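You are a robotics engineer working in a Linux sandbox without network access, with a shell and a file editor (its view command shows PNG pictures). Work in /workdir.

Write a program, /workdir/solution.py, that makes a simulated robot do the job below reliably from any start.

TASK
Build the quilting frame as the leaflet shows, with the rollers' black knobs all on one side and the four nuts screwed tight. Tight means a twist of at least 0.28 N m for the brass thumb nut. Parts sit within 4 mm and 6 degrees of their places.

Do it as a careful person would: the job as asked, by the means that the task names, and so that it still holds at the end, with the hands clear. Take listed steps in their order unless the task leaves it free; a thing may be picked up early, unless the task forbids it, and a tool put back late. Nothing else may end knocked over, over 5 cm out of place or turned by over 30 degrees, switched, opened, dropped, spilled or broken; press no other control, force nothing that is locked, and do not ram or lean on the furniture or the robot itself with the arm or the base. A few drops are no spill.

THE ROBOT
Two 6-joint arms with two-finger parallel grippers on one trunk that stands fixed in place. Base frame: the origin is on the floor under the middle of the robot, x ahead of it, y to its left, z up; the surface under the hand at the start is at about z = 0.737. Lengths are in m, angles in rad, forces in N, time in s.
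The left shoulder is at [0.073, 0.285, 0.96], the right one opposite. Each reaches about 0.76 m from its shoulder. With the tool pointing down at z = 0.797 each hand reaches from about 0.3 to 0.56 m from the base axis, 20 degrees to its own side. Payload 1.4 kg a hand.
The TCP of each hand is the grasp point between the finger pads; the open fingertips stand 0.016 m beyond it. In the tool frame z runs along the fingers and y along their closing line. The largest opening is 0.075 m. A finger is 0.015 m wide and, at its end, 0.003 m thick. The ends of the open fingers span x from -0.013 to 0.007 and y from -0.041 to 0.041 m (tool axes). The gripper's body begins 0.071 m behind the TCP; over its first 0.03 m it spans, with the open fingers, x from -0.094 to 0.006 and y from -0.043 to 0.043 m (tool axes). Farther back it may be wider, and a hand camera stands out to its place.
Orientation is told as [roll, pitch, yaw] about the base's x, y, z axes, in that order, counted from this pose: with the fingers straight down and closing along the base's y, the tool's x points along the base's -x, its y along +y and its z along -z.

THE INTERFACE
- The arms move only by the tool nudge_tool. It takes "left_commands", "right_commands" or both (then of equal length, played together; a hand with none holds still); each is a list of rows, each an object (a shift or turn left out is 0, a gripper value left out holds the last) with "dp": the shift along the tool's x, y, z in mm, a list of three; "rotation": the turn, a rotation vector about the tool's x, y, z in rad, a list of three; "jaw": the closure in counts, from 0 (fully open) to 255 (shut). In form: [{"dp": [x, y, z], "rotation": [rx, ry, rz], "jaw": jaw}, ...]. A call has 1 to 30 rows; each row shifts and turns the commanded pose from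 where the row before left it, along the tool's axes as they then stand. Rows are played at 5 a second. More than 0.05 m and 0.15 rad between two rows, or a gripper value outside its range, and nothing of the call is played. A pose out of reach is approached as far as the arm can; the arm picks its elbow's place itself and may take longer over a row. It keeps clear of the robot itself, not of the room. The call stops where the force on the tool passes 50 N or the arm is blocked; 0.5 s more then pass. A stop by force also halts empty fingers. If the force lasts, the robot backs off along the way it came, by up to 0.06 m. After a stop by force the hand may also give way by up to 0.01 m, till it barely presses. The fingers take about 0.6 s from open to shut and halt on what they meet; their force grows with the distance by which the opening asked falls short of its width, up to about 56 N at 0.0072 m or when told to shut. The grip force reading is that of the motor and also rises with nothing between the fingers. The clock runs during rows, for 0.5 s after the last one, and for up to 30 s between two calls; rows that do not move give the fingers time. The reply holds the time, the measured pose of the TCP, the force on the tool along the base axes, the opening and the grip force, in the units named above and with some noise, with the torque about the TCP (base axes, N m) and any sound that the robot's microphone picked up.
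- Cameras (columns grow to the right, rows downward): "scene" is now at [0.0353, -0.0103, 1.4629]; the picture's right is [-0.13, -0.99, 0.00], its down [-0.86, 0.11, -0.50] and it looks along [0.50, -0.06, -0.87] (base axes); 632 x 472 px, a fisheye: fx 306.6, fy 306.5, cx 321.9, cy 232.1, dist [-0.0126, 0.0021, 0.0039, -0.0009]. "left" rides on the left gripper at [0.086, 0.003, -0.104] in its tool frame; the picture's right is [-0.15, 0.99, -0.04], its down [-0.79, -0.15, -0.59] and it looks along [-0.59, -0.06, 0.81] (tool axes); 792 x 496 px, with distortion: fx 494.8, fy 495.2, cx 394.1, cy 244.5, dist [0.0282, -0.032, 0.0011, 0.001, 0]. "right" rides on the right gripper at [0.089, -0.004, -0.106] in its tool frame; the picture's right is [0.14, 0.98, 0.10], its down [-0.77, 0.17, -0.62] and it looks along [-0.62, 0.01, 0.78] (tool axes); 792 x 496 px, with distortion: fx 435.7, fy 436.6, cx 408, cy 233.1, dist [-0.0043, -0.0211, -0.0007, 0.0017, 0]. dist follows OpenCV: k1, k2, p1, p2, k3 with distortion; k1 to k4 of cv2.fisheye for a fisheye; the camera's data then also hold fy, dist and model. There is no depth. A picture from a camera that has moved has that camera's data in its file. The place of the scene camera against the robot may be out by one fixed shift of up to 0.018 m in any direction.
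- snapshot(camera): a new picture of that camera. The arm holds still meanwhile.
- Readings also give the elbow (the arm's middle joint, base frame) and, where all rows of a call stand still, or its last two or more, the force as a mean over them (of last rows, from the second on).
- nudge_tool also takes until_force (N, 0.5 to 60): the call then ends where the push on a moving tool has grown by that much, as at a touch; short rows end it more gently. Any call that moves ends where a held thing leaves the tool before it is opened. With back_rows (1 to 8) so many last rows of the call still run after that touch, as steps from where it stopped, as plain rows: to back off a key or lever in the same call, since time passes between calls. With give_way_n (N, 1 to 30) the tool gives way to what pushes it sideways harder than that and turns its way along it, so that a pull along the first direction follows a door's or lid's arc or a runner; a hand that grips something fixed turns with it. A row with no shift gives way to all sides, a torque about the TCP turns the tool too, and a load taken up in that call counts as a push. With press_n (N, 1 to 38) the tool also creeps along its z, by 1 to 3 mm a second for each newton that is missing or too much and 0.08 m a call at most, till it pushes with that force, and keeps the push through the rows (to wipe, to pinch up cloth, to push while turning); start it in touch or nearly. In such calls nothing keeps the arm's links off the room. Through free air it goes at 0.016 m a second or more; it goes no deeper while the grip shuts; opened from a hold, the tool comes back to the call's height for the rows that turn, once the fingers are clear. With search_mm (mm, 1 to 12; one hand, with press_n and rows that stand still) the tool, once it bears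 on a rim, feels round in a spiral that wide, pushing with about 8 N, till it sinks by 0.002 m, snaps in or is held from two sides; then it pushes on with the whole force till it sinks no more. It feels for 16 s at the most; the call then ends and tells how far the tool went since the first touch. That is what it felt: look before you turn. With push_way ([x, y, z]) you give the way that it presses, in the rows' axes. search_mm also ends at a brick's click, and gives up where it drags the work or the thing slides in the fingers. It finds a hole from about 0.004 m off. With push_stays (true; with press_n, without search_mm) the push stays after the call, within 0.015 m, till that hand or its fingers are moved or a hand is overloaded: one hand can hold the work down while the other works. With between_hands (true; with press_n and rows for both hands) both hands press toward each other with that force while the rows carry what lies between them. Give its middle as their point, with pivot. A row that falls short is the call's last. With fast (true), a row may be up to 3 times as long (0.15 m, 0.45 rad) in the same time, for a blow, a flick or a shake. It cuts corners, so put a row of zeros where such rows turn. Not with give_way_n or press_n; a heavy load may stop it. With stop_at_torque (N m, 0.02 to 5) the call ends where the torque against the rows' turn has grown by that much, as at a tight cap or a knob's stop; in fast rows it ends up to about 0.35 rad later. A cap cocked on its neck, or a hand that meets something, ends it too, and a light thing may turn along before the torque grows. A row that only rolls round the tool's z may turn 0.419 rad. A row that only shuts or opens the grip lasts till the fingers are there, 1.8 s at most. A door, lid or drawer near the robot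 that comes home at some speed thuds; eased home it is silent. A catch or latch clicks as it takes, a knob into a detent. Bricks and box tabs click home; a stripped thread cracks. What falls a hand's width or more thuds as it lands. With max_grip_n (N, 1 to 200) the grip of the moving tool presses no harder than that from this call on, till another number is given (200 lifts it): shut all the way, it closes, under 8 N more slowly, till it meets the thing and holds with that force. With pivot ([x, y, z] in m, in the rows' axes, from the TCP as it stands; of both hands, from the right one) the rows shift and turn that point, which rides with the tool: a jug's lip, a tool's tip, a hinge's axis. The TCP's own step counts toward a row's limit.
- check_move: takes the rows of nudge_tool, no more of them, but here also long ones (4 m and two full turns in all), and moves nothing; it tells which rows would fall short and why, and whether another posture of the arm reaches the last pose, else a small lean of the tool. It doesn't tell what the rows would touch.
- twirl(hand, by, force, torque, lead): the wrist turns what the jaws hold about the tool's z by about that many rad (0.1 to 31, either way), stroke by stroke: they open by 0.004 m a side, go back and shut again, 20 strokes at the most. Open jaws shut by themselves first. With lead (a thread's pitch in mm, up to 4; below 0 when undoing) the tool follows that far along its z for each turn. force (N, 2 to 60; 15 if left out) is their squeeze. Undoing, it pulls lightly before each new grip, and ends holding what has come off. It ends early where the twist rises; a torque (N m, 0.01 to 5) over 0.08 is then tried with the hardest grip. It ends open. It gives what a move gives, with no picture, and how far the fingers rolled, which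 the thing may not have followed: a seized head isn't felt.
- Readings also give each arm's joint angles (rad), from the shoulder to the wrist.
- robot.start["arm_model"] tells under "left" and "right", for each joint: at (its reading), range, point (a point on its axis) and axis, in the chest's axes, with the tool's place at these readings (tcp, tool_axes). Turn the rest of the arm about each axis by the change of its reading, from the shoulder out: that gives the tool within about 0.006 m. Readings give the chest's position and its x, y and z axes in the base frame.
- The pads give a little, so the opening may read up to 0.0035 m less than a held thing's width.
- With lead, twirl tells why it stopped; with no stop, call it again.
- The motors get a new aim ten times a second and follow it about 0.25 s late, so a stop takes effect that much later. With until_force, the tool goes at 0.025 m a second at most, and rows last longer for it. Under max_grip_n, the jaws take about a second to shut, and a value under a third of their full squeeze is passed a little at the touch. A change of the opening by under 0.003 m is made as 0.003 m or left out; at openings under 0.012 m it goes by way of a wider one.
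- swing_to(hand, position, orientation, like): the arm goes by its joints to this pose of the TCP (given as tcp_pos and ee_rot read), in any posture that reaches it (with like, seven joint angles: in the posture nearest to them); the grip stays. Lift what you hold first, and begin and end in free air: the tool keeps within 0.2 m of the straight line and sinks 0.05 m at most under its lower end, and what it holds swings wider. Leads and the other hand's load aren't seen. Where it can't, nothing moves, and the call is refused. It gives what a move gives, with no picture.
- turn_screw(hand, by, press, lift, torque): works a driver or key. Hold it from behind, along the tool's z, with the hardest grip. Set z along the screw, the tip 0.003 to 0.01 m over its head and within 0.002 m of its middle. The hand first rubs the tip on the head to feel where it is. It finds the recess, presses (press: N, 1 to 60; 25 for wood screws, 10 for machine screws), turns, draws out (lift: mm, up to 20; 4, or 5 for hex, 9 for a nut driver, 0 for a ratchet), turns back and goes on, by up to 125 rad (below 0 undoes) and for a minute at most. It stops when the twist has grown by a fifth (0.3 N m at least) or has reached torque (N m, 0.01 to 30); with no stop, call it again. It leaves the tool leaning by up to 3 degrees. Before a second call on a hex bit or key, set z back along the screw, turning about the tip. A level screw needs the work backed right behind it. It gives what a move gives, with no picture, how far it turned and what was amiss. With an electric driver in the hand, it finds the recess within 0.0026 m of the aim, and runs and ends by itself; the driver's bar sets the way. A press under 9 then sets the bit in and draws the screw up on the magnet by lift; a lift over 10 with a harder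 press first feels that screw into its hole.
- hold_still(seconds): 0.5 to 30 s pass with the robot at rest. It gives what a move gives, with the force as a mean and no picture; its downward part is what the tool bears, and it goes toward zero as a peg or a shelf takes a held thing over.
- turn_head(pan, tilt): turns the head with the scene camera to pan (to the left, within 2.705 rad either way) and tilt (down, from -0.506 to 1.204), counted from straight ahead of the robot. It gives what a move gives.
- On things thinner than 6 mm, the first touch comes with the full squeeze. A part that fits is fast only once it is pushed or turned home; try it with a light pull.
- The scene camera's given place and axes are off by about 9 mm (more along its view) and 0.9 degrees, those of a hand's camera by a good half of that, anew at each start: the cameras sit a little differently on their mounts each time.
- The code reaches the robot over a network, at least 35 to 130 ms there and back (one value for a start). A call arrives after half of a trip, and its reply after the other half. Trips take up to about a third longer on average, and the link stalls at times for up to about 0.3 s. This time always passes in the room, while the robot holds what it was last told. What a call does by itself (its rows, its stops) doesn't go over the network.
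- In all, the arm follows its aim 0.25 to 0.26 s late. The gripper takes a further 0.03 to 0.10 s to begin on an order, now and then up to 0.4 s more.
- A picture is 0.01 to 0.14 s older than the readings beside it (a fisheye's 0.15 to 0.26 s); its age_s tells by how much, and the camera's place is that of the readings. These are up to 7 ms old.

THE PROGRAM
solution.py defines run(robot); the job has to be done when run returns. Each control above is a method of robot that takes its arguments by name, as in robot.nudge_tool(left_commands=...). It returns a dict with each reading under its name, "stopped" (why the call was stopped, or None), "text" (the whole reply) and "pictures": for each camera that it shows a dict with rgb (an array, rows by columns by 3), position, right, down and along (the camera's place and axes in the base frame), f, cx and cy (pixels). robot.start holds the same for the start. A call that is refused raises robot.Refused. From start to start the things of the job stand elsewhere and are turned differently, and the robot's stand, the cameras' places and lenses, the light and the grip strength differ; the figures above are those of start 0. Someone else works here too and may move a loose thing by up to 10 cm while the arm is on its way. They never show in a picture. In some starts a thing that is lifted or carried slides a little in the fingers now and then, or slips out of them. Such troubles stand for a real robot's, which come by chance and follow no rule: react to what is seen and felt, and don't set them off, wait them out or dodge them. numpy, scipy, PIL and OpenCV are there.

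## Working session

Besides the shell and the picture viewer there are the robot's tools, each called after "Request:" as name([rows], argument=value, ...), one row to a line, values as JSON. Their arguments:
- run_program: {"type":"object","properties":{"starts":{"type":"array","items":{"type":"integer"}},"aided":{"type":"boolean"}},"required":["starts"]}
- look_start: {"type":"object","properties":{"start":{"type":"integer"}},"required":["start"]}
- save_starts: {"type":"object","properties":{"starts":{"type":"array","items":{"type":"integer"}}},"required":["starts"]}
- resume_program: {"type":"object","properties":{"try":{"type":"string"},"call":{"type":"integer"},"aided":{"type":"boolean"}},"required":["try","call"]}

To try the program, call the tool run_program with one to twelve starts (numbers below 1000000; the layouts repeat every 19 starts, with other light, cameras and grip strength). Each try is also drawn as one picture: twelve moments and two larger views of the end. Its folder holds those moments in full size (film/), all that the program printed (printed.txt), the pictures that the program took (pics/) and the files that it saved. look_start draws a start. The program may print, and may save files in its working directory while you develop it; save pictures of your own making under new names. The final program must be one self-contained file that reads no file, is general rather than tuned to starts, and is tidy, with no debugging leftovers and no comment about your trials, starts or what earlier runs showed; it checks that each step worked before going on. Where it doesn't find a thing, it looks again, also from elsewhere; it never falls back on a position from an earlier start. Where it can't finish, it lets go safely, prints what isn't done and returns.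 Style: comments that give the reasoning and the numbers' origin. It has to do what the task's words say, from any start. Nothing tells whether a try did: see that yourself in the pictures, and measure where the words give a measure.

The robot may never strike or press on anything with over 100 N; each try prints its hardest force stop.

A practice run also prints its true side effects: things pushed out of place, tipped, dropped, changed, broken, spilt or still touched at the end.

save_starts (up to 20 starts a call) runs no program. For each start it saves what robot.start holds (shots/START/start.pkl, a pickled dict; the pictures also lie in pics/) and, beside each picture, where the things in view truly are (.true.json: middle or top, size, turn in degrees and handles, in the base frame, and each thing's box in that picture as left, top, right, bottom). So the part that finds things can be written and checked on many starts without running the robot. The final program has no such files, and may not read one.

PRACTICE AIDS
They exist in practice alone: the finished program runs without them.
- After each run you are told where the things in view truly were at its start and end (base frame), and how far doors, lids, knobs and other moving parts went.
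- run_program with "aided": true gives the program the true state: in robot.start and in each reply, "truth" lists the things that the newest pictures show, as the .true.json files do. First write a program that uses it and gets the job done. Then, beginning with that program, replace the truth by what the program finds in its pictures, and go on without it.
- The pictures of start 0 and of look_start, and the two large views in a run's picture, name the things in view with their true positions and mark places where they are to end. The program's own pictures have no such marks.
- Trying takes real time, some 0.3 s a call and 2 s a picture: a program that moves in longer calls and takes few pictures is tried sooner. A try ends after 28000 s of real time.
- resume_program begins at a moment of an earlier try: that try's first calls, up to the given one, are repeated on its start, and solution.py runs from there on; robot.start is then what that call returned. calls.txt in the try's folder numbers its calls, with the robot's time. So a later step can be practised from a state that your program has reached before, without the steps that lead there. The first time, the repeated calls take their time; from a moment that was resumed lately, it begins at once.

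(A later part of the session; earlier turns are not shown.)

```bash
cd /workdir && cat src/a_geom.py
```

```text
"""Builds the table frame for mini quilts: legs, rails, rollers, keeper bars, thumb nuts.

The arms' readings are centimetres and degrees off, while the parts fit with about a millimetre
of play.  So every picture is matched against a model of the kit, and one Kalman filter keeps
the parts' poses together with the errors of the arms and cameras.  The last millimetre of each
fit is found by touch, and each step is checked in a picture before the next begins.
"""
import contextlib
import itertools
import operator

import cv2
import numpy as np
from scipy.ndimage import gaussian_filter1d
from scipy.spatial import ConvexHull
from scipy.spatial.transform import Rotation

# ------------------------------------------------------------------------------------------
# Poses
# ------------------------------------------------------------------------------------------
MM = 0.001
DEG = np.pi / 180
EX, EY, EZ = np.eye(3)
DOWN = np.diag([-1.0, 1.0, -1.0])  # the tool's axes at roll = pitch = yaw = 0
norm = np.linalg.norm
by_cost = operator.itemgetter(0)   # options are tuples that begin with their cost


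def unit(v):
    return np.asarray(v, float) / (norm(v) + 1e-12)


def turn(vector):
    """Rotation matrix of a rotation vector."""
    return cv2.Rodrigues(np.array(vector, float))[0]


def turn_of(R):
    """Rotation vector of a rotation matrix."""
    return Rotation.from_matrix(R[:3, :3]).as_rotvec()


def pose(R=None, p=None):
    M = np.eye(4)
    if R is not None:
        M[:3, :3] = R
    if p is not None:
        M[:3, 3] = p
    return M


def inverse(M):
    return pose(M[:3, :3].T, -M[:3, :3].T @ M[:3, 3])


def apply(M, points):
    return np.asarray(points) @ M[:3, :3].T + M[:3, 3]


def shifted(M, d):
    return pose(M[:3, :3], M[:3, 3] + d)


def turned(M, vector, about):
    """M turned about a point, both given in M's parent frame."""
    R = turn(vector)
    return pose(R, about - R @ about) @ M


def nudged(M, twist):
    """M shifted by twist[:3] and turned by twist[3:] about its own origin."""
    return pose(turn(twist[3:]) @ M[:3, :3], M[:3, 3] + twist[:3])


def difference(A, B):
    """The twist that nudges B into A."""
    return np.r_[A[:3, 3] - B[:3, 3], turn_of(A[:3, :3] @ B[:3, :3].T)]


def flat(p, yaw=0.0):
    return pose(turn(EZ * yaw), p)


def yaw_of(M):
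    return np.arctan2(M[1, 0], M[0, 0])


def tool_pose(p, yaw=0.0, tilt=0.0, lean=0.0):
    """Tool pose: tilt swings the fingers away from the camera's side, lean along the jaws."""
    return pose(turn(EZ * yaw) @ turn(-EY * tilt) @ turn(EX * lean) @ DOWN, p)


def lever(r, R=np.eye(3)):
    """6 x 6 map from a twist in the axes R to the twist of a point r away, in base axes."""
    M = np.zeros((6, 6))
    M[:3, :3] = M[3:, 3:] = R
    M[:3, 3:] = np.array([[0, r[2], -r[1]], [-r[2], 0, r[0]], [r[1], -r[0], 0]]) @ R
    return M


# ------------------------------------------------------------------------------------------
# Shapes
# ------------------------------------------------------------------------------------------
MAT, TABLE, DARK, LIGHT, BRASS, STEEL, CLOTH, BLACK, HOLE, FINGER, UNKNOWN = range(11)
# Warmth log(R/B) and lightness log(G) of each material's upper face, counted from the blue
# mat.  Only their steps across an edge are used, which colour cast and exposure don't change.
TONES = np.array([[0, 0], [.55, .8], [.6, .1], [.67, .65], [1.15, .55], [.22, .8], [.34, .65],
                  [.27, -.35], [.72, -1.0], [.28, -.45], [0, 0]])
SIDE_SHADE = 0.6  # how much lower the lightness of an upright face is
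# log(R/G), log(G/B) and log(G), again counted from the mat: medians over many pictures.
COLOURS = {MAT: (0, 0, 0), DARK: (.38, .35, 0), LIGHT: (.31, .47, .5), BRASS: (.33, .8, .2),
           CLOTH: (.14, .23, .75), FINGER: (.15, .2, -.5)}

# The kit in mm, measured from pictures, at its largest size; the filter finds each kit's scale.
BASE_SIZE, BASE_X = (200, 316, 20), 35
SOCKET_X, SOCKET_Y, SOCKET = 75, 132, 16.8
LEG_SIDE, LEG_BODY, TENON, STUD = 24, 70, 16, 47.7
BAR_LENGTH, BAR_WIDTH, RAIL_HEIGHT, KEEPER_HEIGHT = 184, 20, 24, 12
NOTCH_PITCH, NOTCH_WIDTH, NOTCH_DEPTH = 42, 13.3, 12.4
ROLLER_BODY, ROLLER_DIAMETER, AXLE, KNOB = 242, 24.1, 11.8, 28
NUT_DIAMETER, NUT_HEIGHT, NUT_HEAD = 27, 14, 9.5
NUT_ENTRY, PITCH = 3, 1.25  # how far a nut slips over its stud before the M8 thread takes
BOARD_SIZE, ROUNDING = (320, 860, 10), .8
RACK_Y, RACK_PITCH, RACK_HEIGHT = -395.5, 70, 20
CRADLE_X, CRADLE_Y, CRADLE_PITCH, CRADLE_AXIS = -4.7, 335.5, 60, 18


class Solid:
    """A convex piece of a body, with sample points along its edges."""

    def __init__(self, corners, material, points, tangents, axis=None):
        planes = ConvexHull(corners).equations
        self.planes = planes[np.unique(planes.round(6), axis=0, return_index=True)[1]]
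        self.corners, self.material = corners, material
        self.points, self.tangents = points, tangents
        self.axis = axis  # of a cylinder
        self.middle = (corners.max(0) + corners.min(0)) / 2
        self.half = (corners.max(0) - corners.min(0)) / 2

    def insets(self, eye):
        """How far from the samples the edges show, as those of wooden blocks are rounded off."""
        if self.axis is not None or self.material not in (DARK, LIGHT):
            return 0 * self.points
        outward = np.sign(self.points - self.middle) * (abs(self.tangents) < .5)
        grazing = np.cross(self.tangents, self.points - eye) * outward
        grazing /= norm(grazing, axis=1, keepdims=True) + 1e-12
        outline = abs(grazing.sum(1, keepdims=True)) > 1
        return ROUNDING * MM * outward * (np.where(outline, abs(grazing), np.sqrt(.5)) - 1)


def fractions(length):
    """Where to sample an edge; short edges get denser samples, as they fix a part lengthwise."""
    n = int(np.clip(1.6 * np.sqrt(length / MM), 2, 40))
    return np.arange(1, n + 1)[:, None] / (n + 1)


def block(corners, material):
    """A solid with a box's eight corners (mm), listed like binary numbers."""
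    corners = np.array(corners, float) * MM
    points, tangents = [], []
    for i, bit in itertools.product(range(8), (1, 2, 4)):
        if not i & bit:
            along = corners[i + bit] - corners[i]
            points.append(corners[i] + fractions(norm(along)) * along)
            tangents.append(np.tile(unit(along), (len(points[-1]), 1)))
    return Solid(corners, material, np.vstack(points), np.vstack(tangents))


def box(middle, size, material):
    signs = np.array(list(itertools.product((-.5, .5), repeat=3)))
    return block(np.add(middle, signs * size), material)


def rod(middle, axis, length, diameter, material):
    E, angles = np.eye(3), np.arange(20) * np.pi / 10
    radial = np.outer(np.cos(angles), E[axis - 2]) + np.outer(np.sin(angles), E[axis - 1])
    rims = np.vstack([middle + radial * diameter / 2 + E[axis] * length * k for k in (-.5, .5)])
    tangents = np.tile(np.cross(E[axis], radial), (2, 1))
    return Solid(rims * MM, material, rims * MM, tangents, axis)


def teeth(length, pitch, gap):
    """Middle and length of the four teeth that three notches leave of a bar."""
    ends = [-length / 2, *(k * pitch + s * gap for k in (-1, 0, 1) for s in (-.5, .5)), length / 2]
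    return [((a + b) / 2, b - a) for a, b in zip(ends[::2], ends[1::2])]


def bores(height):
    """Holes are drawn as dark plugs that stand a hair proud."""
    return [rod([x, 0, 0], 2, height + .02, 9.6, HOLE) for x in (-SOCKET_X, SOCKET_X)]


def kit_shapes():
    """Origins: board and base on their top, a leg at its shoulder, the others in the middle."""
    length, width, thick = BOARD_SIZE
    board = [box([0, 0, -thick / 2 - .1], [length, width, thick - .2], UNKNOWN),
             box([0, 0, -.5], [length - 6, width - 6, 1], MAT),
             box([0, 0, -.6], [length, width, 1], TABLE),
             box([0, RACK_Y, RACK_HEIGHT / 2], [260, 36, RACK_HEIGHT], LIGHT)]
    for x in (CRADLE_X - SOCKET_Y, CRADLE_X + SOCKET_Y):
        board.append(box([x, CRADLE_Y, 6], [12, 164, 12], LIGHT))
        board += [box([x, CRADLE_Y + y, 18], [12, size, 12], LIGHT)
                  for y, size in teeth(164, CRADLE_PITCH, 13)]
    base = [box([0, 0, -BASE_SIZE[2] / 2], BASE_SIZE, DARK)]
    base += [box([i * SOCKET_X, j * SOCKET_Y, -1], [SOCKET, SOCKET, 2.02], HOLE)
             for i in (-1, 1) for j in (-1, 1)]
    leg = [box([0, 0, LEG_BODY / 2], [LEG_SIDE, LEG_SIDE, LEG_BODY], LIGHT),
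           box([0, 0, -TENON / 2], [TENON] * 3, LIGHT),
           rod([0, 0, LEG_BODY + STUD / 2], 2, STUD, 7.2, STEEL)]
    rail = [box([0, 0, -NOTCH_DEPTH / 2], [BAR_LENGTH, BAR_WIDTH, RAIL_HEIGHT - NOTCH_DEPTH], LIGHT)]
    rail += [box([x, 0, (RAIL_HEIGHT - NOTCH_DEPTH) / 2], [size, BAR_WIDTH, NOTCH_DEPTH], LIGHT)
             for x, size in teeth(BAR_LENGTH, NOTCH_PITCH, NOTCH_WIDTH)]
    keeper = [box([0, 0, 0], [BAR_LENGTH, BAR_WIDTH, KEEPER_HEIGHT], DARK)]
    roller = [rod([0, 0, 0], 0, 220, ROLLER_DIAMETER, CLOTH), rod([0, 0, 0], 0, ROLLER_BODY, 22.5, LIGHT),
              rod([-1, 0, 0], 0, 290, AXLE, LIGHT), rod([149.5, 0, 0], 0, 12, KNOB, BLACK)]
    nut = [rod([0, 0, (NUT_HEIGHT - NUT_HEAD) / 2], 2, NUT_HEAD, NUT_DIAMETER, BRASS),
           rod([0, 0, -NUT_HEAD / 2], 2, NUT_HEIGHT - NUT_HEAD, 16, BRASS),
           rod([0, 0, 0], 2, NUT_HEIGHT + .02, 8.4, HOLE)]
    return dict(board=board, base=base, leg=leg, rail=rail + bores(RAIL_HEIGHT),
                keeper=keeper + bores(KEEPER_HEIGHT), roller=roller, nut=nut)


SHAPES = kit_shapes()

# A finger's sections in the tool frame (mm), measured from its outline in the hand pictures:
# z, the heel's x, how far the heel lies behind the pad's plane, and the thickness.  The edge
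# toward the camera is straight, at FINGER_FRONT.
FINGER_SECTIONS = [(16, -3, 0, 2.6), (-10.6, -28.8, .7, 7.4), (-45, -61, 3, 22.5), (-54, -94, 3, 24.5)]
FINGER_FRONT, FINGER_TIP = 7, 16
PADS = np.array([2.5, 0, 12]) * MM  # the middle of the pads' ends


def finger_shapes(opening):
    solids, half = [], opening / MM / 2
    for side in (-1, 1):
        for i, pair in enumerate(zip(FINGER_SECTIONS, FINGER_SECTIONS[1:])):
            corners = [[x, side * (half + y), z] for z, heel, recess, thick in pair
                       for x, inner in ((heel, recess), (FINGER_FRONT, 0)) for y in (inner, thick)]
            solids.append(block(corners, FINGER if i < 2 else UNKNOWN))
    return solids + [box([-43, 0, -88], [102, 2 * half + 56, 50], UNKNOWN)]


class Body:
    """A rigid thing.  Its pose is kept relative to what carries it: board, base or hand."""

    def __init__(self, kind, slot=None, solids=None):
        self.kind, self.slot = kind, slot
        self.solids = SHAPES[kind] if solids is None else solids
        corners = np.vstack([s.corners for s in self.solids])
        self.bounds = (corners.max(0) + corners.min(0)) / 2, np.ptp(corners, axis=0) / 2
        self.parent, self.relative = None, None  # None while its place is unknown
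        self.pose, self.scale = np.eye(4), 1.0   # in the base frame; kept by World.refresh
        self.marks = 0.0, 0.0, 0.0

    # From the last picture: the share of its edges that were found, how many clear edge points
    # should have shown, and how many more were found than a wrong shape would find.
    match = property(lambda self: self.marks[0])
    seen = property(lambda self: self.marks[1])
    evidence = property(lambda self: self.marks[2])

    def samples(self, eye, finest):
        """Edge points, with cylinders' outlines, their tangents, insets and solids' numbers.
        Holes that span less than the angle finest are left out."""
        eye, pieces = apply(inverse(self.pose), eye) / self.scale, []
        for i, solid in enumerate(self.solids):
            if solid.material == HOLE and 2 * solid.half[0] < finest * norm(eye - solid.middle):
                continue
            pieces.append((solid.points, solid.tangents, solid.insets(eye), [i] * len(solid.points)))
            if solid.axis is not None:
                axis, radius = np.eye(3)[solid.axis], solid.half[solid.axis - 1]
                length = 2 * solid.half[solid.axis]
                toward = (eye - solid.middle) * (1 - axis)
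                sine = min(radius / (norm(toward) + 1e-9), .99)
                across = np.cross(axis, unit(toward)) * np.sqrt(1 - sine ** 2)
                line = solid.middle + (fractions(length) - .5) * length * axis
                pieces += [(line + radius * (unit(toward) * sine + side * across), 0 * line + axis,
                            0 * line, [i] * len(line)) for side in (-1, 1)]
        points, tangents, insets, owner = (np.concatenate(column) for column in zip(*pieces))
        R = self.pose[:3, :3]
        return apply(self.pose, points * self.scale), tangents @ R.T, insets @ R.T, owner


# The plate under the arms; and with 15 mm added all round, as what it may hide from a camera.
DECK = box([0, 0, 822], [330, 880, 56], UNKNOWN)
DECK_SCREEN = Body('robot', solids=[box(DECK.middle / MM, 2 * (DECK.half / MM + 15), UNKNOWN)])


def cast(bodies, eye, rays):
    """First hit of each ray: depth, owner (100 * body + solid), material and normal."""
    n, rays = len(rays), np.asarray(rays)
    depth, owner = np.full(n, 9.0), np.full(n, -1)
    material, normal = np.full(n, TABLE), np.tile(EZ, (n, 1))
    for b, body in enumerate(bodies):
        start = apply(inverse(body.pose), eye) / body.scale
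        ways = rays @ body.pose[:3, :3] / body.scale + 1e-12
        corners = np.vstack([s.corners for s in body.solids])
        t0, t1 = (corners.min(0) - start) / ways, (corners.max(0) - start) / ways
        near = np.flatnonzero(np.minimum(t0, t1).max(1) <= np.maximum(t0, t1).min(1))
        for i, solid in enumerate(body.solids if len(near) else ()):
            slope = ways[near] @ solid.planes[:, :3].T + 1e-15
            t = -(solid.planes[:, :3] @ start + solid.planes[:, 3]) / slope
            entries = np.where(slope < 0, t, -9)
            entry = entries.max(1)
            hit = (entry <= np.where(slope > 0, t, 9).min(1)) & (entry > 0) & (entry < depth[near])
            k = near[hit]
            depth[k], owner[k], material[k] = entry[hit], 100 * b + i, solid.material
            normal[k] = solid.planes[entries[hit].argmax(1), :3] @ body.pose[:3, :3].T
    return depth, owner, material, normal
```

```bash
cd /workdir && cat src/c_arm.py
```

```text
# ------------------------------------------------------------------------------------------
# Arms
# ------------------------------------------------------------------------------------------
class Trouble(Exception):
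    """A step did not work out; the caller looks again and tries anew."""


class NoWay(Trouble):
    """An arm cannot get to a pose; it has not moved."""


JOINTS = [0, 1, 3, 4, 5, 6]  # the readings list seven angles, of which the third is fixed
# Measured on these arms, shoulder to wrist.  A joint slides only while its aim leads it, by a
# sum of four terms (rad): a fixed one and one for the way it moves, then the change of both
# per N m by which gravity's torque exceeds the usual.  Each arm learns its own as it goes.
LEADS = 1e-3 * np.array([[0, -3, 0, 0, 0, 0], [7, 26, 18, 23, 18, 17], [0, -.5, 0, -4, 0, 0], [0, 1, 1, 0, 0, 0]])
LEADS_SPREAD = 1e-3 * np.array([[2, 5, 5, 5, 3, 3], [2, 4, 4, 4, 3, 3], [0, 1, 1, 8, 8, 0], [0, 1.5, 1.5, 5, 0, 0]])
USUAL_TORQUE = np.array([0, 9, 5.4, .7, 0, 0])
STIFFNESS = np.array([80, 80, 80, 12, 12, 12])       # of the servos, N m / rad
JITTER = np.array([.45, .45, .45, 2, 2, 2]) * 1e-3   # each new aim of the tool is off by this much
BACKLASH = 2.5e-3
# Prior spread of what separates an arm's readings from the truth: its mount (shift, turn),
# the joints' zero points, their sag per N m of gravity and their backlash, the fingers' place
# on the wrist, a remainder that holds only for the present posture, and the camera's place on
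# the hand (shift, turn).
ARM_ERRORS = 1e-3 * np.array([4, 4, 3, 10, 12, 8] + [12, 15, 20, 25, 25, 15] + [0, 2, 4, 10, 10, 5]
                             + [1.2] * 6 + [1, .5, 1] + [.8, .8, .9, 2.5, 2.5, 2.5] + [4, 4, 6, 6, 6, 6])
REMAINDER, CAMERA = slice(27, 33), slice(33, 39)
USUAL_BACKLASH = np.array([2.7, 1.5, .8, 2, 2.6, 2.2]) * 1e-3


class Link:
    """The robot, with its newest readings."""

    def __init__(self, robot):
        self.robot, self.reading = robot, robot.start

    def call(self, name, **arguments):
        try:
            reply = getattr(self.robot, name)(**arguments)
        except self.robot.Refused as refusal:
            raise Trouble(f'{name} was refused: {refusal}') from None
        if 'left_tcp_pos' in reply:
            self.reading = reply
        return reply


class Arm:
    """Kinematics, the errors of the readings, and motion that makes up for joint friction."""

    def __init__(self, link, name, slot):
        self.link, self.name, self.slot = link, name, slot
        self.side = 1 if name == 'left' else -1
        start = link.reading
        model = start['arm_model'][name]
        chest = pose(np.array(start['chest axes']).T, start['chest position'])
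        self.zero = np.array(model['at'])[JOINTS]
        self.limits = np.array(model['range'])[JOINTS]
        self.points = apply(chest, model['point'])[JOINTS]
        self.axes = np.array([unit(chest[:3, :3] @ model['axis'][j]) for j in JOINTS])
        home = chest @ pose(np.array(model['tool_axes']).T, model['tcp'])
        self.home = pose(Rotation.from_matrix(home[:3, :3]).as_matrix(), home[:3, 3])
        self.measure_links()
        self.camera = inverse(self.home) @ Picture(start['pictures'][name]).read
        self.errors = np.zeros(len(ARM_ERRORS))
        self.q = self.zero.copy()       # joint angles as read
        self.aim = self.home.copy()     # the commanded pose, which the rows move
        self.aim_q = self.zero.copy()
        self.aim_known = True
        self.play = np.zeros(6)         # the side of its backlash at which each joint rests
        self.leads, self.leads_P = LEADS.ravel(), np.diag(LEADS_SPREAD.ravel() ** 2)
        self.pose = self.home.copy()    # the fingers' true pose; kept by World.refresh
        self.fingers = Body('fingers', solids=finger_shapes(self.opening))
        self.fingers.parent, self.fingers.relative = self, np.eye(4)
        self.held, self.calibrated = None, False

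    # --- kinematics
    def chain(self, q):
        """Tool pose, and each joint's point and axis."""
        R, p, points, axes = np.eye(3), np.zeros(3), [], []
        for point, axis, angle in zip(self.points, self.axes, q - self.zero):
            points.append(R @ point + p)
            axes.append(R @ axis)
            R = R @ turn(axis * angle)
            p = points[-1] - R @ point
        return pose(R, p) @ self.home, np.array(points), np.array(axes)

    def jacobian(self, q, point=(0, 0, 0)):
        """Twist of a point of the tool for each joint."""
        tool, points, axes = self.chain(q)
        return np.vstack([np.cross(axes, apply(tool, point) - points).T, axes.T])

    def measure_links(self):
        """Link lengths, from the posture with the upper arm upright and the tool hanging."""
        tool, P, A = self.chain(np.array([0, 0, 1, 1, 1, 0]) * np.pi / 2)
        self.wrist = apply(inverse(tool), [P[5, 0], P[5, 1], P[4, 2]])
        self.foot, self.shoulder = P[0, :2], (P[1, 0] - P[0, 0], P[1, 2])
        self.lengths = (P[2, 2] - P[1, 2], norm(P[3] - P[2]), P[3, 2] - P[4, 2])
        self.crook = np.arctan2(P[3, 2] - P[2, 2], P[3, 0] - P[2, 0])
        self.signs = np.sign([A[0, 2], A[4, 0], A[5, 2]])

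    def solve(self, M):
        """Joint angles that read as the pose M, in closed form: joints 2 to 4 are parallel and
        the wrist's centre lies in their plane.  None if the arm is too short."""
        upper, fore, drop = self.lengths
        centre = apply(M, self.wrist)
        out = centre[:2] - self.foot
        heading = np.arctan2(out[1], out[0])
        Q = turn(-EZ * heading) @ M[:3, :3] @ DOWN
        pitch, lean = np.arctan2(Q[0, 2], Q[2, 2]), np.arcsin(np.clip(-Q[1, 2], -1, 1))
        x = np.hypot(*out) + drop * np.sin(pitch) - self.shoulder[0]
        z = centre[2] + drop * np.cos(pitch) - self.shoulder[1]
        cosine = (x * x + z * z - upper ** 2 - fore ** 2) / (2 * upper * fore)
        if abs(cosine) >= 1:
            return None
        bend = np.arccos(cosine)
        q2 = np.arctan2(x, z) - np.arctan2(fore * np.sin(bend), upper + fore * cosine)
        q3 = bend + self.crook
        return np.array([heading * self.signs[0], q2, q3, pitch - q2 - q3 + np.pi,
                         np.pi / 2 + lean * self.signs[1], np.arctan2(Q[1, 0], Q[1, 1]) * self.signs[2]])

    def room(self, q):
        """Least angle left to a joint's end or to an elbow too straight to steer."""
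        if q is None:
            return -1.0
        return min((q - self.limits[:, 0]).min(), (self.limits[:, 1] - q).min(),
                   (q[2] - self.crook - .2) / 2)

    def joint_errors(self, q):
        """For each joint the factors of its three errors: 1, gravity's torque, backlash side."""
        tool, P, A = self.chain(q)
        middles = np.array([(P[1] + P[2]) / 2, (P[2] + P[3]) / 2, (P[3] + P[4]) / 2, P[5],
                            apply(tool, [-.03, 0, -.11])])
        weights = np.array([12, 9, 4.5, 4, 7])  # N, rough: the filter scales them
        torque = np.zeros(6)
        for j in range(1, 6):
            moment = weights[j - 1:] @ (middles[j - 1:] - P[j])
            torque[j] = moment[0] * A[j, 1] - moment[1] * A[j, 0]
        return np.array([np.ones(6), torque, -self.play])

    def true_pose(self, q):
        e = self.errors
        q = q + (self.joint_errors(q) * e[6:24].reshape(3, 6)).sum(0) - USUAL_BACKLASH * self.play
        M = turned(self.chain(q)[0], e[3:6], self.points[0])
        return nudged(shifted(M, e[:3] + M[:3, :3] @ e[24:27]), e[REMAINDER])

    def error_jacobian(self):
        """Twist of the fingers for each of the arm's errors (the camera's own move nothing)."""
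        J = self.jacobian(self.q)
        return np.hstack([lever(self.pose[:3, 3] - self.points[0]),
                          *(J * factor for factor in self.joint_errors(self.q)),
                          lever(np.zeros(3), self.pose[:3, :3])[:, :3], np.eye(6), np.zeros((6, 6))])

    def reach(self, M, margin=.04):
        """Joint readings at which the fingers truly stand at M, or None."""
        asked = M
        for _ in range(2):
            q = self.solve(asked)
            if q is None:
                return None
            asked = nudged(asked, difference(M, self.true_pose(q)))
        q = self.solve(asked)
        return q if self.room(q) > margin else None

    # --- readings
    def value(self, name):
        return np.array(self.link.reading[f'{self.name}_{name}'])

    @property
    def opening(self):
        return float(self.value('grip_width'))

    def read(self, camera=None):
        """Joint angles from all readings together: the listed angles and the tool's turn come
        in steps of 0.1 degrees, a picture's axes and the positions much finer."""
        listed = self.value('joint angles')[JOINTS]
        if camera is None:
            R = Rotation.from_euler('xyz', self.value('ee_rot')).as_matrix() @ DOWN
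            tool, fine = pose(R, self.value('tcp_pos')), 1
        else:
            tool, fine = camera @ inverse(self.camera), 4
        weights = np.array([8, 8, 8, fine, fine, fine])
        J = self.jacobian(listed) * weights[:, None]
        miss = difference(tool, self.chain(listed)[0]) * weights
        q = listed + np.linalg.solve(J.T @ J + np.eye(6), J.T @ miss)
        self.play = np.clip(self.play + (q - self.q) / BACKLASH, -1, 1)
        self.q = q

    # --- motion
    def nudge(self, rows, **options):
        reply = self.link.call('nudge_tool', **{self.name + '_commands': rows}, **options)
        self.read()
        if reply['stopped'] or 'out of reach' in reply['text'] or set(options) - {'max_grip_n'}:
            self.aim_known = False
        return reply

    def anchor(self):
        """After a stop or a pressing call the commanded pose is unknown: set it to where the
        tool stands, which also takes all load off the work."""
        if not self.aim_known:
            aim = self.chain(self.q)[0]
            angles = Rotation.from_matrix(aim[:3, :3] @ DOWN).as_euler('xyz')
            self.aim, self.aim_q, self.aim_known = aim, self.q.copy(), True
            self.link.call('swing_to', hand=self.name, position=aim[:3, 3].tolist(),
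                           orientation=angles.tolist(), like=self.value('joint angles').tolist())
            self.read()

    def rows_to(self, aim_q):
        """Rows that bring the commanded pose to these joint angles, within a row's limits."""
        aim_q = np.clip(aim_q, self.limits[:, 0] + .01, self.limits[:, 1] - .01)
        step = difference(self.chain(aim_q)[0], self.aim)
        count = int(max(norm(step[:3]) / .04, norm(step[3:]) / .14)) + 1
        rows = []
        for q in np.linspace(self.aim_q, aim_q, count + 1)[1:]:
            M = self.chain(q)[0]
            D = inverse(self.aim) @ M
            rows.append({'dp': (D[:3, 3] / MM).tolist(), 'rotation': turn_of(D).tolist()})
            self.aim = M
        self.aim_q = aim_q
        return rows

    def command(self, aims, **options):
        """Play joint aims, then a row at rest for the wrist to finish creeping."""
        rows = [row for q in aims for row in self.rows_to(q)] + [{'dp': [0, 0, 0]}]
        for i in range(0, len(rows), 30):
            try:
                reply = self.nudge(rows[i:i + 30], **options)
            except Trouble:
                self.aim_known = False
                raise
            if not self.aim_known:
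                raise Trouble(f'the {self.name} arm stopped: {reply["stopped"] or "out of reach"}')

    def lead_terms(self, q, way):
        """The matrix that turns self.leads into each joint's lead."""
        load = self.joint_errors(q)[1] - USUAL_TORQUE
        return np.hstack([np.diag(factor) for factor in (np.ones(6), way, load, way * load)])

    def jitter(self):
        """The joints' share of the aim's jitter; ten times the usual with a nearly straight elbow."""
        return np.linalg.inv(self.jacobian(self.q)) * JITTER

    def follow(self, path, force=None):
        """Go through joint readings, each joint's aim leading it enough to overcome friction.
        force: given when the tool is in touch, what it is to exert (base axes)."""
        self.anchor()
        start, way, aims = self.q.copy(), np.zeros(6), []
        turning_point = start.copy()
        for q in path:
            moves = abs(q - turning_point) > 1e-3
            way = np.where(moves, np.sign(q - turning_point), way)
            turning_point = np.where(moves, q, turning_point)
            push = 0 if force is None else self.jacobian(q)[:3].T @ force / STIFFNESS
            aims.append(q + self.lead_terms(q, way) @ self.leads + push)
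        self.command(aims)
        lately = way * (path[-1] - (path[-4] if len(path) > 3 else start))
        self.play = np.where(lately > .012, way, self.play)
        self.leads_P[:6, :6] += np.diag(LEADS_SPREAD[0] ** 2) * np.clip(abs(self.q - start).max() / 2, .01, .25)
        if force is None:
            self.learn(way, lately > (len(path) > 1) * 3 * norm(self.jitter(), axis=1))

    def learn(self, way, slid):
        """A joint that slid right to its stop shows the lead that it needs."""
        H, jitter = self.lead_terms(self.q, way)[slid], self.jitter()[slid]
        surprise = (self.aim_q - self.q)[slid] - H @ self.leads
        S = H @ self.leads_P @ H.T + jitter @ jitter.T + np.eye(len(H)) * 1.5e-3 ** 2
        if slid.any():
            outlier = max(1, surprise @ np.linalg.solve(S, surprise) / (4 * len(H)))
            gain = self.leads_P @ H.T @ np.linalg.inv(S * outlier)
            self.leads, self.leads_P = self.leads + gain @ surprise, self.leads_P - gain @ H @ self.leads_P

    def line(self, goal, step=.012, start=None):
        """Joint readings along the straight way to a true pose; None where out of reach."""
        start = self.true_pose(self.q) if start is None else start
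        twist = difference(goal, start)
        count = int(max(norm(twist[:3]), .2 * norm(twist[3:])) / step) + 1
        path = [self.reach(nudged(start, twist * (i + 1) / count), .015) for i in range(count)]
        return None if any(q is None for q in path) else path

    def move(self, goal, step=.012, force=None):
        path = self.line(goal, step)
        if path is None:
            raise Trouble(f'the {self.name} arm does not reach {goal[:3, 3].round(3)}')
        self.follow(path, force)

    def settle(self, goal, point, within, tries):
        """Correct until a point of the tool lies within so many mm and mrad of the goal, and
        return the miss.  Every joint that moves errs a little, so only those worth it are moved."""
        allowed, offset = np.array(within) * 1e-3, pose(p=point)
        draws = np.random.default_rng(0).normal(size=(2, 100, 6))
        for attempt in range(tries + 1):
            miss = difference(goal @ offset, self.true_pose(self.q) @ offset) / allowed
            if abs(miss).max() < 1 + attempt / tries / 2 or attempt == tries:
                break
            J, jitter = self.jacobian(self.q, point) / allowed[:, None], self.jitter()
            errors, band = draws[0] @ jitter.T + draws[1] * LEADS_SPREAD[0] / 3, self.leads[6:12]
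            options = []
            for chosen in list(itertools.product((0, 1), repeat=6))[1:]:
                A = J * chosen
                step = np.linalg.solve(A.T @ A + np.eye(6) / .06 ** 2, A.T @ miss)
                slack = USUAL_BACKLASH * (np.sign(step) - self.play) * chosen
                lead = step + slack + np.sign(step) * band + errors
                moved = lead - lead.clip(-band - abs(slack), band + abs(slack))
                options.append((((miss - moved @ J.T) ** 2).mean(), [self.q + step + slack]))
            # Near full stretch the jitter does no harm to joints that all slide along with it:
            # fold the arm by a millimetre or two, and come out again.
            fold = 3 * jitter @ unit(jitter[2]) * [0, 1, 1, 1, 0, 0]
            end = self.q + step + USUAL_BACKLASH * (np.sign(np.where(fold, -fold, step)) - self.play)
            options.append((1.5 * ((errors @ J.T) ** 2).mean(), [end + fold, end]))
            self.follow(min(options, key=by_cost)[1])
        return miss * allowed

    def jaws(self, opening, force=200):
        counts = int(np.clip(round(255 * (1 - opening / .075)), 0, 255))
        self.nudge([{'jaw': counts}], max_grip_n=force)
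```

```bash
cd /workdir && cat src/f_plan.py
```

```text
# ------------------------------------------------------------------------------------------
# Clearance
# ------------------------------------------------------------------------------------------
def skin(corners, spacing):
    """Points all over the faces of a block."""
    C = np.reshape(corners, (2, 2, 2, 3))
    weights = []
    for axis in range(3):
        count = int(norm(np.diff(C, axis=axis), axis=3).max() / spacing) + 2
        weights.append(np.linspace([1, 0], [0, 1], count))
    grid = np.einsum('ia,jb,kc,abcx->ijkx', *weights, C)
    outer = np.ones(grid.shape[:3], bool)
    outer[1:-1, 1:-1, 1:-1] = False
    return grid[outer]


def hand_balls(arm):
    """The shut hand as balls: middles, radii with 2 mm to spare, and which way each moves as the
    jaws open."""
    fingers = [skin(s.corners, (5 + 2 * (i % 3)) * MM) for i, s in enumerate(finger_shapes(0)[:6])]
    palm = skin(box([-44, 0, -72], [102, 86, 20], UNKNOWN).corners, 9 * MM)
    balls = [[-44, 0, z, 36 if z > -170 else 55] for z in range(-100, -261, -20)]   # motors
    balls += [[x, arm.side * x / 15, -120, 7] for x in range(-10, 81, 10)]          # camera's stalk
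    balls += [[90, arm.side * 6, -121, 13], [*apply(arm.camera, [0, 0, -.015]) / MM, 9]]
    balls = np.array(balls) * MM
    points = np.vstack([*fingers, palm, balls[:, :3]])
    radii = np.r_[np.zeros(len(points) - len(balls)), balls[:, 3]]
    sides = np.concatenate([np.full(len(f), 1 if i > 2 else -1) for i, f in enumerate(fingers)])
    return points, radii + 2 * MM, np.r_[sides, np.zeros(len(points) - len(sides))]


SKINS = {kind: np.vstack([skin(box(s.middle / MM, 2 * s.half / MM, UNKNOWN).corners, 10 * MM)
                          for s in solids if s.material != HOLE])
         for kind, solids in SHAPES.items() if kind != 'board'}


def box_distance(points, middle, half, axis=None):
    """Signed distance to a box, or to the cylinder about one of its axes."""
    d = abs(points - middle)
    if axis is None:
        d = d - half
    else:
        d = np.c_[d[:, axis] - half[axis], np.hypot(d[:, axis - 1], d[:, axis - 2]) - half[axis - 1]]
    return np.sqrt((d.clip(0) ** 2).sum(1)) + d.max(1).clip(None, 0)


def segment_distance(points, a, b):
    share = np.clip((points - a) @ (b - a) / ((b - a) @ (b - a)), 0, 1)
    return norm(points - a - share[:, None] * (b - a), axis=1)


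# ------------------------------------------------------------------------------------------
# Planning
# ------------------------------------------------------------------------------------------
FAR = .04            # clearances beyond this make no difference
ASKEW = 12 * DEG     # the most that leaves the higher pad 3 mm of a keeper bar's side
NUT_OPENING = .042   # leaves 8 mm on each side of a nut while the hand swings back


class Grip:
    """The tool's pose on a part, the width between the pads, the opening to come with, and the
    angle by which the pads lean against the part's faces."""

    def __init__(self, relative, width, opening, cost, askew=0.0):
        self.relative, self.width, self.opening = relative, width, opening
        self.cost, self.askew = cost, askew


class Place:
    """Where a part can be put: on a parent, entered from so many mm above.  A part that is set
    down on an edge then falls over to its landing."""

    def __init__(self, kind, parent, relative, entry=0, supports=(), landing=None):
        self.kind, self.parent, self.relative = kind, parent, relative
        self.entry, self.supports, self.landing = entry, supports, landing or self
        self.part, self.tight = None, False

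    @property
    def done(self):
        return self.tight if self.kind == 'nut' else self.part is not None


def symmetries(kind):
    """The turns of a part about its origin that make no difference to the frame."""
    round_about = np.arange(24) * 15 * DEG
    vectors = dict(leg=np.outer(round_about[::6], EZ), rail=[0 * EZ, np.pi * EZ],
                   keeper=[0 * EZ, np.pi * EZ, np.pi * EX, np.pi * EY],
                   roller=np.outer(round_about, EX), nut=np.outer(round_about, EZ))[kind]
    return [pose(turn(v)) for v in vectors]


def pinches(kind, awkward):
    """Where pads can take a part: closing line, middle (mm), width, room to add, and cost."""
    angles = np.arange(12) * 15 * DEG
    if kind == 'leg':
        return ([(way, [0, 0, z], LEG_SIDE, 22, (66 - z) / 100) for way in (EX, EY) for z in (66, 60, 52)]
                + [(turn(a * EZ) @ EX, [0, 0, LEG_BODY + 22], 7.5, 24, 1.0) for a in angles])
    if kind == 'roller':
        return [(turn(a * EX) @ EY, [x, 0, 0], ROLLER_DIAMETER, 13, abs(x - 8) / 60)
                for a in angles for x in (-32, 8, 48)]
    if kind == 'nut':
        return ([(turn(a * EZ) @ EX, [0, 0, 0], NUT_DIAMETER, room, 9 / room - .5) for a in angles for room in (18, 8)]
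                + [(EZ, [0, 0, 0], NUT_HEIGHT, 18, 1.0)])
    height = RAIL_HEIGHT if kind == 'rail' else KEEPER_HEIGHT
    found = [(way, [x, 0, 0], width, room, (x / 40) ** 2 + 6 / room - .3) for x in (-55, -21, 0, 21, 55)
             for way, width in ((EY, BAR_WIDTH), (EZ, height)) for room in (20, 9)
             if x or kind == 'keeper' or not awkward and way is EY]  # a rail has a notch at x = 0
    if kind == 'rail' and awkward:  # lengthwise by a tooth: for a rail that lies far and crosswise
        found += [(EX, [x, 0, z], size, 8, .5 + abs(x) / 50 + z / 15)
                  for x, size in teeth(BAR_LENGTH, NOTCH_PITCH, NOTCH_WIDTH) for z in (7, 17)]
    return found


class Planner:
    """Chooses arms, grips and ways so that all is in reach and nothing gets touched."""

    def __init__(self, world):
        self.world = world
        self.balls = {arm: hand_balls(arm) for arm in world.arms}
        self.memo = {}  # results that hold while nothing moves

    def once(self, function, arm, M, *more):
        key = (function.__name__, arm.side, (M.round(3) + 0.0).tobytes(), *more)
        if key not in self.memo:
            self.memo[key] = function(arm, M, *more)
        return self.memo[key]

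    def gap(self, points, radii, skip=(), lead=0.0):
        """Least distance from some balls to the parts, the table, the leaflet and the robot's deck.
        The robot keeps a hand's aim off its deck, so there the aim's lead counts too."""
        w = self.world
        local = apply(inverse(w.board.pose), points)
        d = np.minimum.reduce([
            local[:, 2] + BOARD_SIZE[2] * w.mm,
            box_distance(points, DECK.middle, DECK.half) - lead,
            box_distance(local, [.55, 0, 0], [.3, .45, .26]),        # the leaflet stands in here
            box_distance(points, [-.04, 0, 1], [.06, .06, .6], 2)])  # the head's mast
        gap = min(FAR, (d - radii).min())
        radii = np.broadcast_to(radii, len(points))
        lowest = (points[:, 2] - radii).min()
        for body in w.known():
            top = apply(body.pose, body.bounds[0] * w.scale)[2] + abs(body.pose[2, :3]) @ body.bounds[1]
            if body in skip or isinstance(body.parent, Arm) or lowest > top + gap:
                continue
            local = apply(inverse(body.pose), points) / w.scale
            near = box_distance(local, *body.bounds) * w.scale - radii < gap
            for solid in body.solids if near.any() else ():
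                if solid.material != HOLE:
                    d = box_distance(local[near], solid.middle, solid.half, solid.axis)
                    gap = min(gap, (d * w.scale - radii[near]).min())
        return gap

    def hand_gap(self, arm, q, M, opening, skip=(), load=None, wary=True):
        """Clearance of a hand at M and of its load, from all things and both arms.  wary: allow
        for an error of 0.03 rad about the fingertips, and for an aim that leads by 2 cm."""
        points, radii, sides = self.balls[arm]
        radii = radii + wary * .03 * norm(points - EZ * FINGER_TIP * MM, axis=1)
        points = points + np.outer(sides * opening / 2, EY)
        outer = (points[:, 2] > -.09) | (points[:, 0] > 0)  # all but the wrist itself
        if load:
            carried = apply(load.relative, SKINS[load.kind] * self.world.scale)
            points, radii = np.vstack([points, carried]), np.r_[radii, np.zeros(len(carried))]
            outer = np.r_[outer, np.ones(len(carried), bool)]
        points = apply(M, points)
        gap = self.gap(points, radii, skip, wary * .02)
        other = self.world.other(arm)
        own, far = arm.chain(q)[1], other.chain(other.q)[1]
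        limbs = [(own[1] - .1 * EZ, own[1], .07), (own[1], own[2], .055), (far[1] - .1 * EZ, far[2], .07),
                 (far[2], far[3], .07), (far[4], other.pose[:3, 3], .08),
                 (far[5], apply(other.pose, other.camera[:3, 3]), .04)]
        return min(gap, *((segment_distance(points[outer], a, b) - radii[outer]).min() - r for a, b, r in limbs))

    def strain(self, arm, M, rise, margin=.07):
        """Cost of working at M for the joints, with room to rise; infinite if out of reach."""
        if M[2, 2] > -.2 or arm.room(arm.solve(shifted(M, .03 * unit(arm.points[1] - M[:3, 3])))) < -.15:
            return np.inf
        room = arm.room(arm.reach(M))
        if room > 0 and rise:
            room = min(room, arm.room(arm.reach(shifted(M, rise * EZ))) + .03)
        return (max(0, .3 - room) / .2) ** 2 if room > margin else np.inf

    def crowding(self, arm, M, opening, rise, skip=(), slack=0.0, wary=True):
        """Cost of the nearness of things at M and above; infinite if something is in the way."""
        q, gaps = arm.reach(M), []
        for height in (0, .006, rise / 2, rise, .05):
            gaps.append(self.hand_gap(arm, q, shifted(M, height * EZ), opening, skip, wary=wary))
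            if gaps[-1] < -slack:
                return np.inf
        eye = apply(M, arm.camera[:3, 3]) + .02 * EZ
        blind = cast([DECK_SCREEN], eye, [apply(M, PADS) - eye])[0][0] < 1
        # What lies under the fingertips is always near, so judge by the gaps higher up.
        return .6 * max(0, 1 - gaps[1] / .006) + .6 * max(0, 1 - gaps[-1] / .02) + .8 * blind

    def squeeze(self, arm, M, opening, rise):
        """Like crowding, but the hand may use up its margins, at a price."""
        cost = self.crowding(arm, M, opening, rise, wary=False)
        return cost if cost == np.inf else cost - min(0, self.hand_gap(arm, arm.reach(M), M, opening)) / .004

    def grips(self, kind, M, awkward=False):
        """All grips worth trying on a part that lies at M.  The awkward ones, by the fingers' very
        ends, by a tooth or askew, will do to lay a part down elsewhere but not to fit it."""
        mm, found = self.world.mm, []
        corners = np.vstack([s.corners for s in SHAPES[kind]]) * self.world.scale
        for way, middle, width, room, cost in pinches(kind, awkward):
            middle, down, opening = np.array(middle) * mm, -M[2, :3], width * mm + room * MM
            lean, tooth = abs(down @ way), way is EX and kind == 'rail'
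            if lean > (.9 if kind == 'roller' else .6):
                continue
            down = unit(down - (down @ way) * way)
            # The fingertips end 3 mm short of the part's underside, or of a notch's floor.
            extent = (corners - middle) * ([0, 1, 1] if kind in ('rail', 'keeper', 'roller') else 1)
            floor = (extent @ down).max() - 3 * MM - tooth * (down[2] < -.7) * (RAIL_HEIGHT - NOTCH_DEPTH) * mm
            styles = [(min(floor, 9 * MM if kind == 'roller' else FINGER_TIP * MM), 0, cost)]
            if awkward and room < 10:
                styles.append((min(floor, (extent @ down).min() + 8 * MM), 0, cost + .6))
                styles += [(floor - opening / 2 * np.sin(ASKEW), k * ASKEW, cost + 1.5) for k in (-1, 1) if not tooth]
            for (depth, askew, cost), y, tilt in itertools.product(
                    styles, (way, -way), np.arange(-30, 76, 2.5 if tooth else 7.5) * DEG):
                z = turn(-y * tilt) @ down
                x = np.cross(y, z)
                lowest = FINGER_TIP * (z @ down) + max(FINGER_FRONT * (x @ down), -3 * (x @ down))
                # The pad's middle over the stretch that meets the part goes onto the part's middle.
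                pad = 2 * MM * x + max(0, FINGER_TIP * MM - 2 * MM - depth) * z
                p = middle - pad + (pad @ down + depth - lowest * MM) * down
                relative = turned(pose(np.c_[x, y, z], p), askew * np.cross(way, down), middle + depth * down)
                # A tilt of about 15 degrees lets the camera see a whole bar, and under a nut.
                found.append(Grip(relative, width * mm, opening, cost + (tilt - 15 * DEG) ** 2 + lean ** 2, abs(askew)))
        return found

    def goals(self, place):
        M = self.world.where(place)
        return [M @ S for S in symmetries(place.kind)]

    def picks(self, part, awkward=False):
        """(cost, arm, grip) of each grip on a part that is in reach, the cheapest first."""
        margin = .04 if awkward else .07
        options = [(grip.cost + self.once(self.strain, arm, part.pose @ grip.relative, .025, margin), arm, grip)
                   for grip in self.grips(part.kind, part.pose, awkward) for arm in self.world.arms]
        return sorted((option for option in options if option[0] < np.inf), key=by_cost)

    def transfer(self, part, place, limit=np.inf, awkward=None):
        """The cheapest (cost, arm, grip) that takes a part to a place in one grip, or None.
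        awkward: the picks to choose from, if not just the ordinary ones."""
        best, goals, rise = None, self.goals(place), place.entry * self.world.mm + .012
        for cost, arm, grip in awkward or self.picks(part):
            if cost >= limit:
                break
            M = part.pose @ grip.relative
            cost += self.once(self.squeeze if awkward else self.crowding, arm, M, grip.opening, .025)
            ends = [goal @ grip.relative for goal in goals if cost < limit]
            ends = [(cost + self.once(self.strain, arm, M, rise) + (1 + M[2, 2]) / 2, M) for M in ends]
            for total, M in sorted(ends, key=by_cost):
                if total < limit:
                    total += self.once(self.crowding, arm, M, grip.opening, rise, (part,))
                if total < limit:
                    limit, best = total - .05, (total, arm, grip)  # smaller gains are not worth seeking
        return best

    def best_turn(self, arm, place, opening):
        """Which of its symmetries suits the part in a hand best at a place; None if none does."""
        M, rise = self.world.where(place), place.entry * self.world.mm + .012
        grip, best = inverse(arm.held.relative), (np.inf, None)
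        for S in symmetries(place.kind):
            cost = self.strain(arm, M @ S @ grip, rise, .03) + np.arccos(-(M @ S @ grip)[2, 2]) ** 2
            if cost < best[0]:
                cost += self.crowding(arm, M @ S @ grip, opening, rise, slack=.005)
            if cost < best[0]:
                best = cost, S
        return best[1]

    def free_spots(self, part, arms, roll, short=0.0):
        """Places on the mat or the base to lay a part down, the handiest for these arms first.
        It is to lie rolled by an angle about its x axis, and may be let go short of that."""
        w, spots = self.world, []

        def place(M, landing=None):
            relative = inverse(w.board.pose) @ M
            return Place(part.kind, w.board, pose(relative[:3, :3], relative[:3, 3] / w.scale), landing=landing)

        yaws = np.arange(-150, 181, 30) if roll or short else [0] if part.kind == 'nut' else np.arange(-60, 91, 30)
        for x, y, yaw in itertools.product(np.arange(-.13, .14, .026), np.arange(-.35, .26, .025), yaws):
            M = w.on(w.board, pose(turn(yaw * DEG * EZ) @ turn(roll * EX), [x, y, 0]))
            ways, along = [M[:2, 3] - arm.foot for arm in arms], M[:2, 2 if part.kind in ('leg', 'nut') else 0]
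            spots.append((sum(((norm(way) - .42) / .12) ** 2 + 1 - (unit(way) @ along) ** 2 for way in ways), M))
        tried = []
        for _, M in sorted(spots, key=by_cost):
            M = w.rest(part.kind, M)
            around = apply(M, SKINS[part.kind] * w.scale)
            if any(norm(difference(M, N) * [1, 1, 1, .06, .06, .06]) < .05 for N in tried):
                continue
            socket = norm(abs(apply(inverse(w.base.pose), around)[:, :2]) / w.mm - [SOCKET_X, SOCKET_Y], axis=1).min()
            if socket > 45 and np.ptp(w.floors(around)) < MM and self.gap(around + .012 * EZ, 0, (part,)) > .0115:
                tried.append(M)
                # On its edge a part is let go 6 mm high, which the lower finger needs to open.
                tipped = shifted(w.rest(part.kind, M @ pose(turn(short * EX))), .006 * EZ)
                yield place(tipped, place(M)) if short else place(M)

    def relay(self, part, place, spots, limit):
        """The cheapest (cost, arm, grip, spot) to pass a part on by way of some spot, or None.
        A spot from which it takes yet more steps is dear, the more so the less upright."""
        best, picks, actual = None, self.picks(part, awkward=True), part.pose
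        for spot in spots if picks else ():
            first = self.transfer(part, spot, limit, picks)
            if first:
                part.pose = self.world.where(spot.landing)
                second = self.transfer(part, place, limit - first[0]) or [20 - 10 * part.pose[2, 2]]
                part.pose = actual
                if first[0] + second[0] < limit:
                    best = (first[0] + second[0], *first[1:], spot)
                    limit = best[0] - .2
                if second[0] < .7:
                    break
        return best

    def pushes(self, part):
        """How the fingers' straight edges can slide a part: direction, where the fingertips start,
        and whether that is in a notch."""
        w, M = self.world, part.pose
        points, middle = apply(M, SKINS[part.kind] * w.scale), apply(M, part.bounds[0] * w.scale)
        axis = M[:3, 2 if part.kind == 'leg' else 0] * [1, 1, 0] + 1e-6 * EX
        for angle in np.arange(0, 360, 30 if part.kind == 'nut' else 180) * DEG:
            way = turn(angle * EZ) @ unit(axis)
            behind = middle + way * (((points - middle) @ way).min() - .007)
            yield way, np.r_[behind[:2], points[:, 2].min() + .004], False
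            if part.kind == 'rail' and M[2, 2] > -.5:
                notch = middle + (NOTCH_PITCH * way + 10 * M[:3, 2]) * w.mm
                yield way, np.r_[notch[:2], points[:, 2].max() - .002], True

    def shove(self, part):
        """For a part that no grip can take: the cheapest (cost, arm, hand's pose, shift, in a notch)
        that slides it to where one can, or None."""
        best, limit, actual = None, np.inf, part.pose
        core = apply(actual, SKINS[part.kind] * self.world.scale - 3 * MM * np.sign(SKINS[part.kind]))
        for way, point, notch in self.pushes(part):
            hands = []
            for arm, lean in itertools.product(self.world.arms, np.arange(-60, 61, 7.5) * DEG):
                # Tilted by half their wedge's angle, the fingers sink deepest into a notch.
                M = tool_pose(0 * EZ, np.arctan2(-way[1], -way[0]), notch * 22 * DEG, lean)
                corner = apply(M, np.array([FINGER_FRONT, 0, FINGER_TIP]) * MM) - abs(np.sin(lean)) * 3 * MM * EZ
                M = shifted(M, point - corner)
                if self.strain(arm, M, .03) < np.inf:
                    hands.append((lean ** 2 + self.crowding(arm, M, 0, .03, (part,) * notch, wary=False), arm, M))
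            for shift in np.outer(np.arange(1, 9) * .02, way):
                if self.gap(core + shift, 0, (part,)) < 0:
                    break
                hands = [(cost, arm, M) for cost, arm, M in hands
                         if cost + self.strain(arm, shifted(M, shift), .03) < limit
                         and self.hand_gap(arm, arm.reach(M), shifted(M, shift), 0, (part,), wary=False) > 0]
                if hands:
                    cost, arm, M = min(((cost + self.strain(arm, M, .03) + 15 * norm(shift), arm, M)
                                        for cost, arm, M in hands), key=by_cost)
                    part.pose = shifted(actual, shift)
                    cost += self.easiest(part, limit - cost)
                    part.pose = actual
                    if cost < limit:
                        best, limit = (cost, arm, M, shift, notch), cost
        return best

    def easiest(self, part, limit):
        """Cost of the easiest grip on a part; infinite if there is none within a limit."""
        least = np.inf
        for cost, arm, grip in self.picks(part, awkward=True):
            if cost < min(least, limit) - .3:
                least = min(least, cost + self.once(self.squeeze, arm, part.pose @ grip.relative, grip.opening, .025))
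        return least

    def strokes(self, nut, seat):
        """How to turn a nut down to its seat: arm, tilt, and the yaws at which a stroke begins and
        ends.  Far studs take a tilted hand, which keeps the elbow bent enough to steer well."""
        best = (-np.inf, None)
        for arm, tilt in itertools.product(self.world.arms, np.arange(10, 56, 5) * DEG):
            out, run = seat[:2, 3] - arm.foot, []
            for yaw in np.arctan2(out[1], out[0]) + np.arange(-100, 101, 5) * DEG:
                M = self.nut_grip(seat, yaw, tilt)
                strain = self.strain(arm, M, .012)
                if strain > 1.2 or self.hand_gap(arm, arm.reach(M), M, NUT_OPENING, (nut,)) < 0:
                    run = []
                    continue
                run = [(start, max(worst, strain)) for start, worst in run] + [(yaw, strain)]
                for start, worst in run[:-8]:
                    merit = np.log(yaw - start) - .6 * worst - .3 * tilt
                    if merit > best[0]:
                        best = merit, (arm, tilt, yaw, start)
        if best[1] is None:
            raise Trouble('no hand can turn a nut on this stud')
        return best[1]

    def nut_grip(self, nut_pose, yaw, tilt):
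        """The fingertips' lowest corners 3.5 mm above a nut's underside, beside its axis."""
        M = tool_pose([0, 0, 0], yaw, tilt)
        pad, corner = apply(M, [PADS, np.array([FINGER_FRONT, 0, FINGER_TIP]) * MM])
        bottom = nut_pose[:3, 3] - EZ * NUT_HEIGHT / 2 * self.world.mm
        return shifted(M, bottom - [pad[0], pad[1], corner[2] - 3.5 * MM])

    def way(self, arm, goal):
        """Joint readings that lead to a true pose clear of everything: up, across and down, no
        higher than needed, so that a part that slips has less far to fall."""
        ends = [arm.q, arm.reach(goal, .02)]
        if ends[1] is None:
            raise NoWay(f'the {arm.name} arm does not reach {goal[:3, 3].round(3)}')
        poses = [arm.true_pose(q) for q in ends]
        least = min(0, *(self.hand_gap(arm, q, M, arm.opening, load=arm.held) for q, M in zip(ends, poses)))
        best = (-np.inf, None)
        for height, inward in itertools.product((0, .1, .14, .18, .22, .27, .33), (0, .07)):
            corners = [self.raised(arm, q, M, self.world.board.pose[2, 3] + height, inward * bool(height))
                       for q, M in zip(ends, poses)]
            path, worst = self.eased(arm, [ends[0], *corners, ends[1]]), 0
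            for q in path:
                M = arm.true_pose(q)
                gap = self.hand_gap(arm, q, M, arm.opening, load=arm.held)
                # The arm cuts corners at speed: 25 mm to spare, less only near the ends.
                spare = min(.025, *(.25 * norm(difference(M, end) * [1, 1, 1, .15, .15, .15]) for end in poses))
                worst = min(worst, gap + .004 - spare) if gap > least - .003 else -np.inf
                if worst <= best[0]:
                    break
            if worst > best[0]:
                best = worst, path
            if worst >= 0:
                break
        if best[1] is None:
            raise NoWay(f'no free way for the {arm.name} arm')
        return best[1]

    @staticmethod
    def raised(arm, q, M, height, inward):
        """The posture with the tool lifted to a height; by the shoulder alone if out of reach."""
        out = np.r_[M[:2, 3] - arm.foot, 0]
        rise = max(0, height - M[2, 3])
        lifted = arm.reach(shifted(M, rise * EZ - inward * unit(out) * np.sign(norm(out) - .38)))
        return q - np.eye(6)[1] * min(rise / norm(out), q[1]) if lifted is None else lifted

    @staticmethod
    def eased(arm, corners):
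        """Rows through some postures, at most about 28 mm apart and shorter toward each end."""
        path = []
        for a, b in zip(corners, corners[1:]):
            length = max(norm(arm.chain(a)[0][:3, 3] - arm.chain(b)[0][:3, 3]), .25 * abs(b - a).max())
            count = int(np.ceil(length / .018))
            path += [a + (b - a) * (1 - np.cos(np.pi * (i + 1) / count)) / 2 for i in range(count)]
        return path or [corners[-1]]
```

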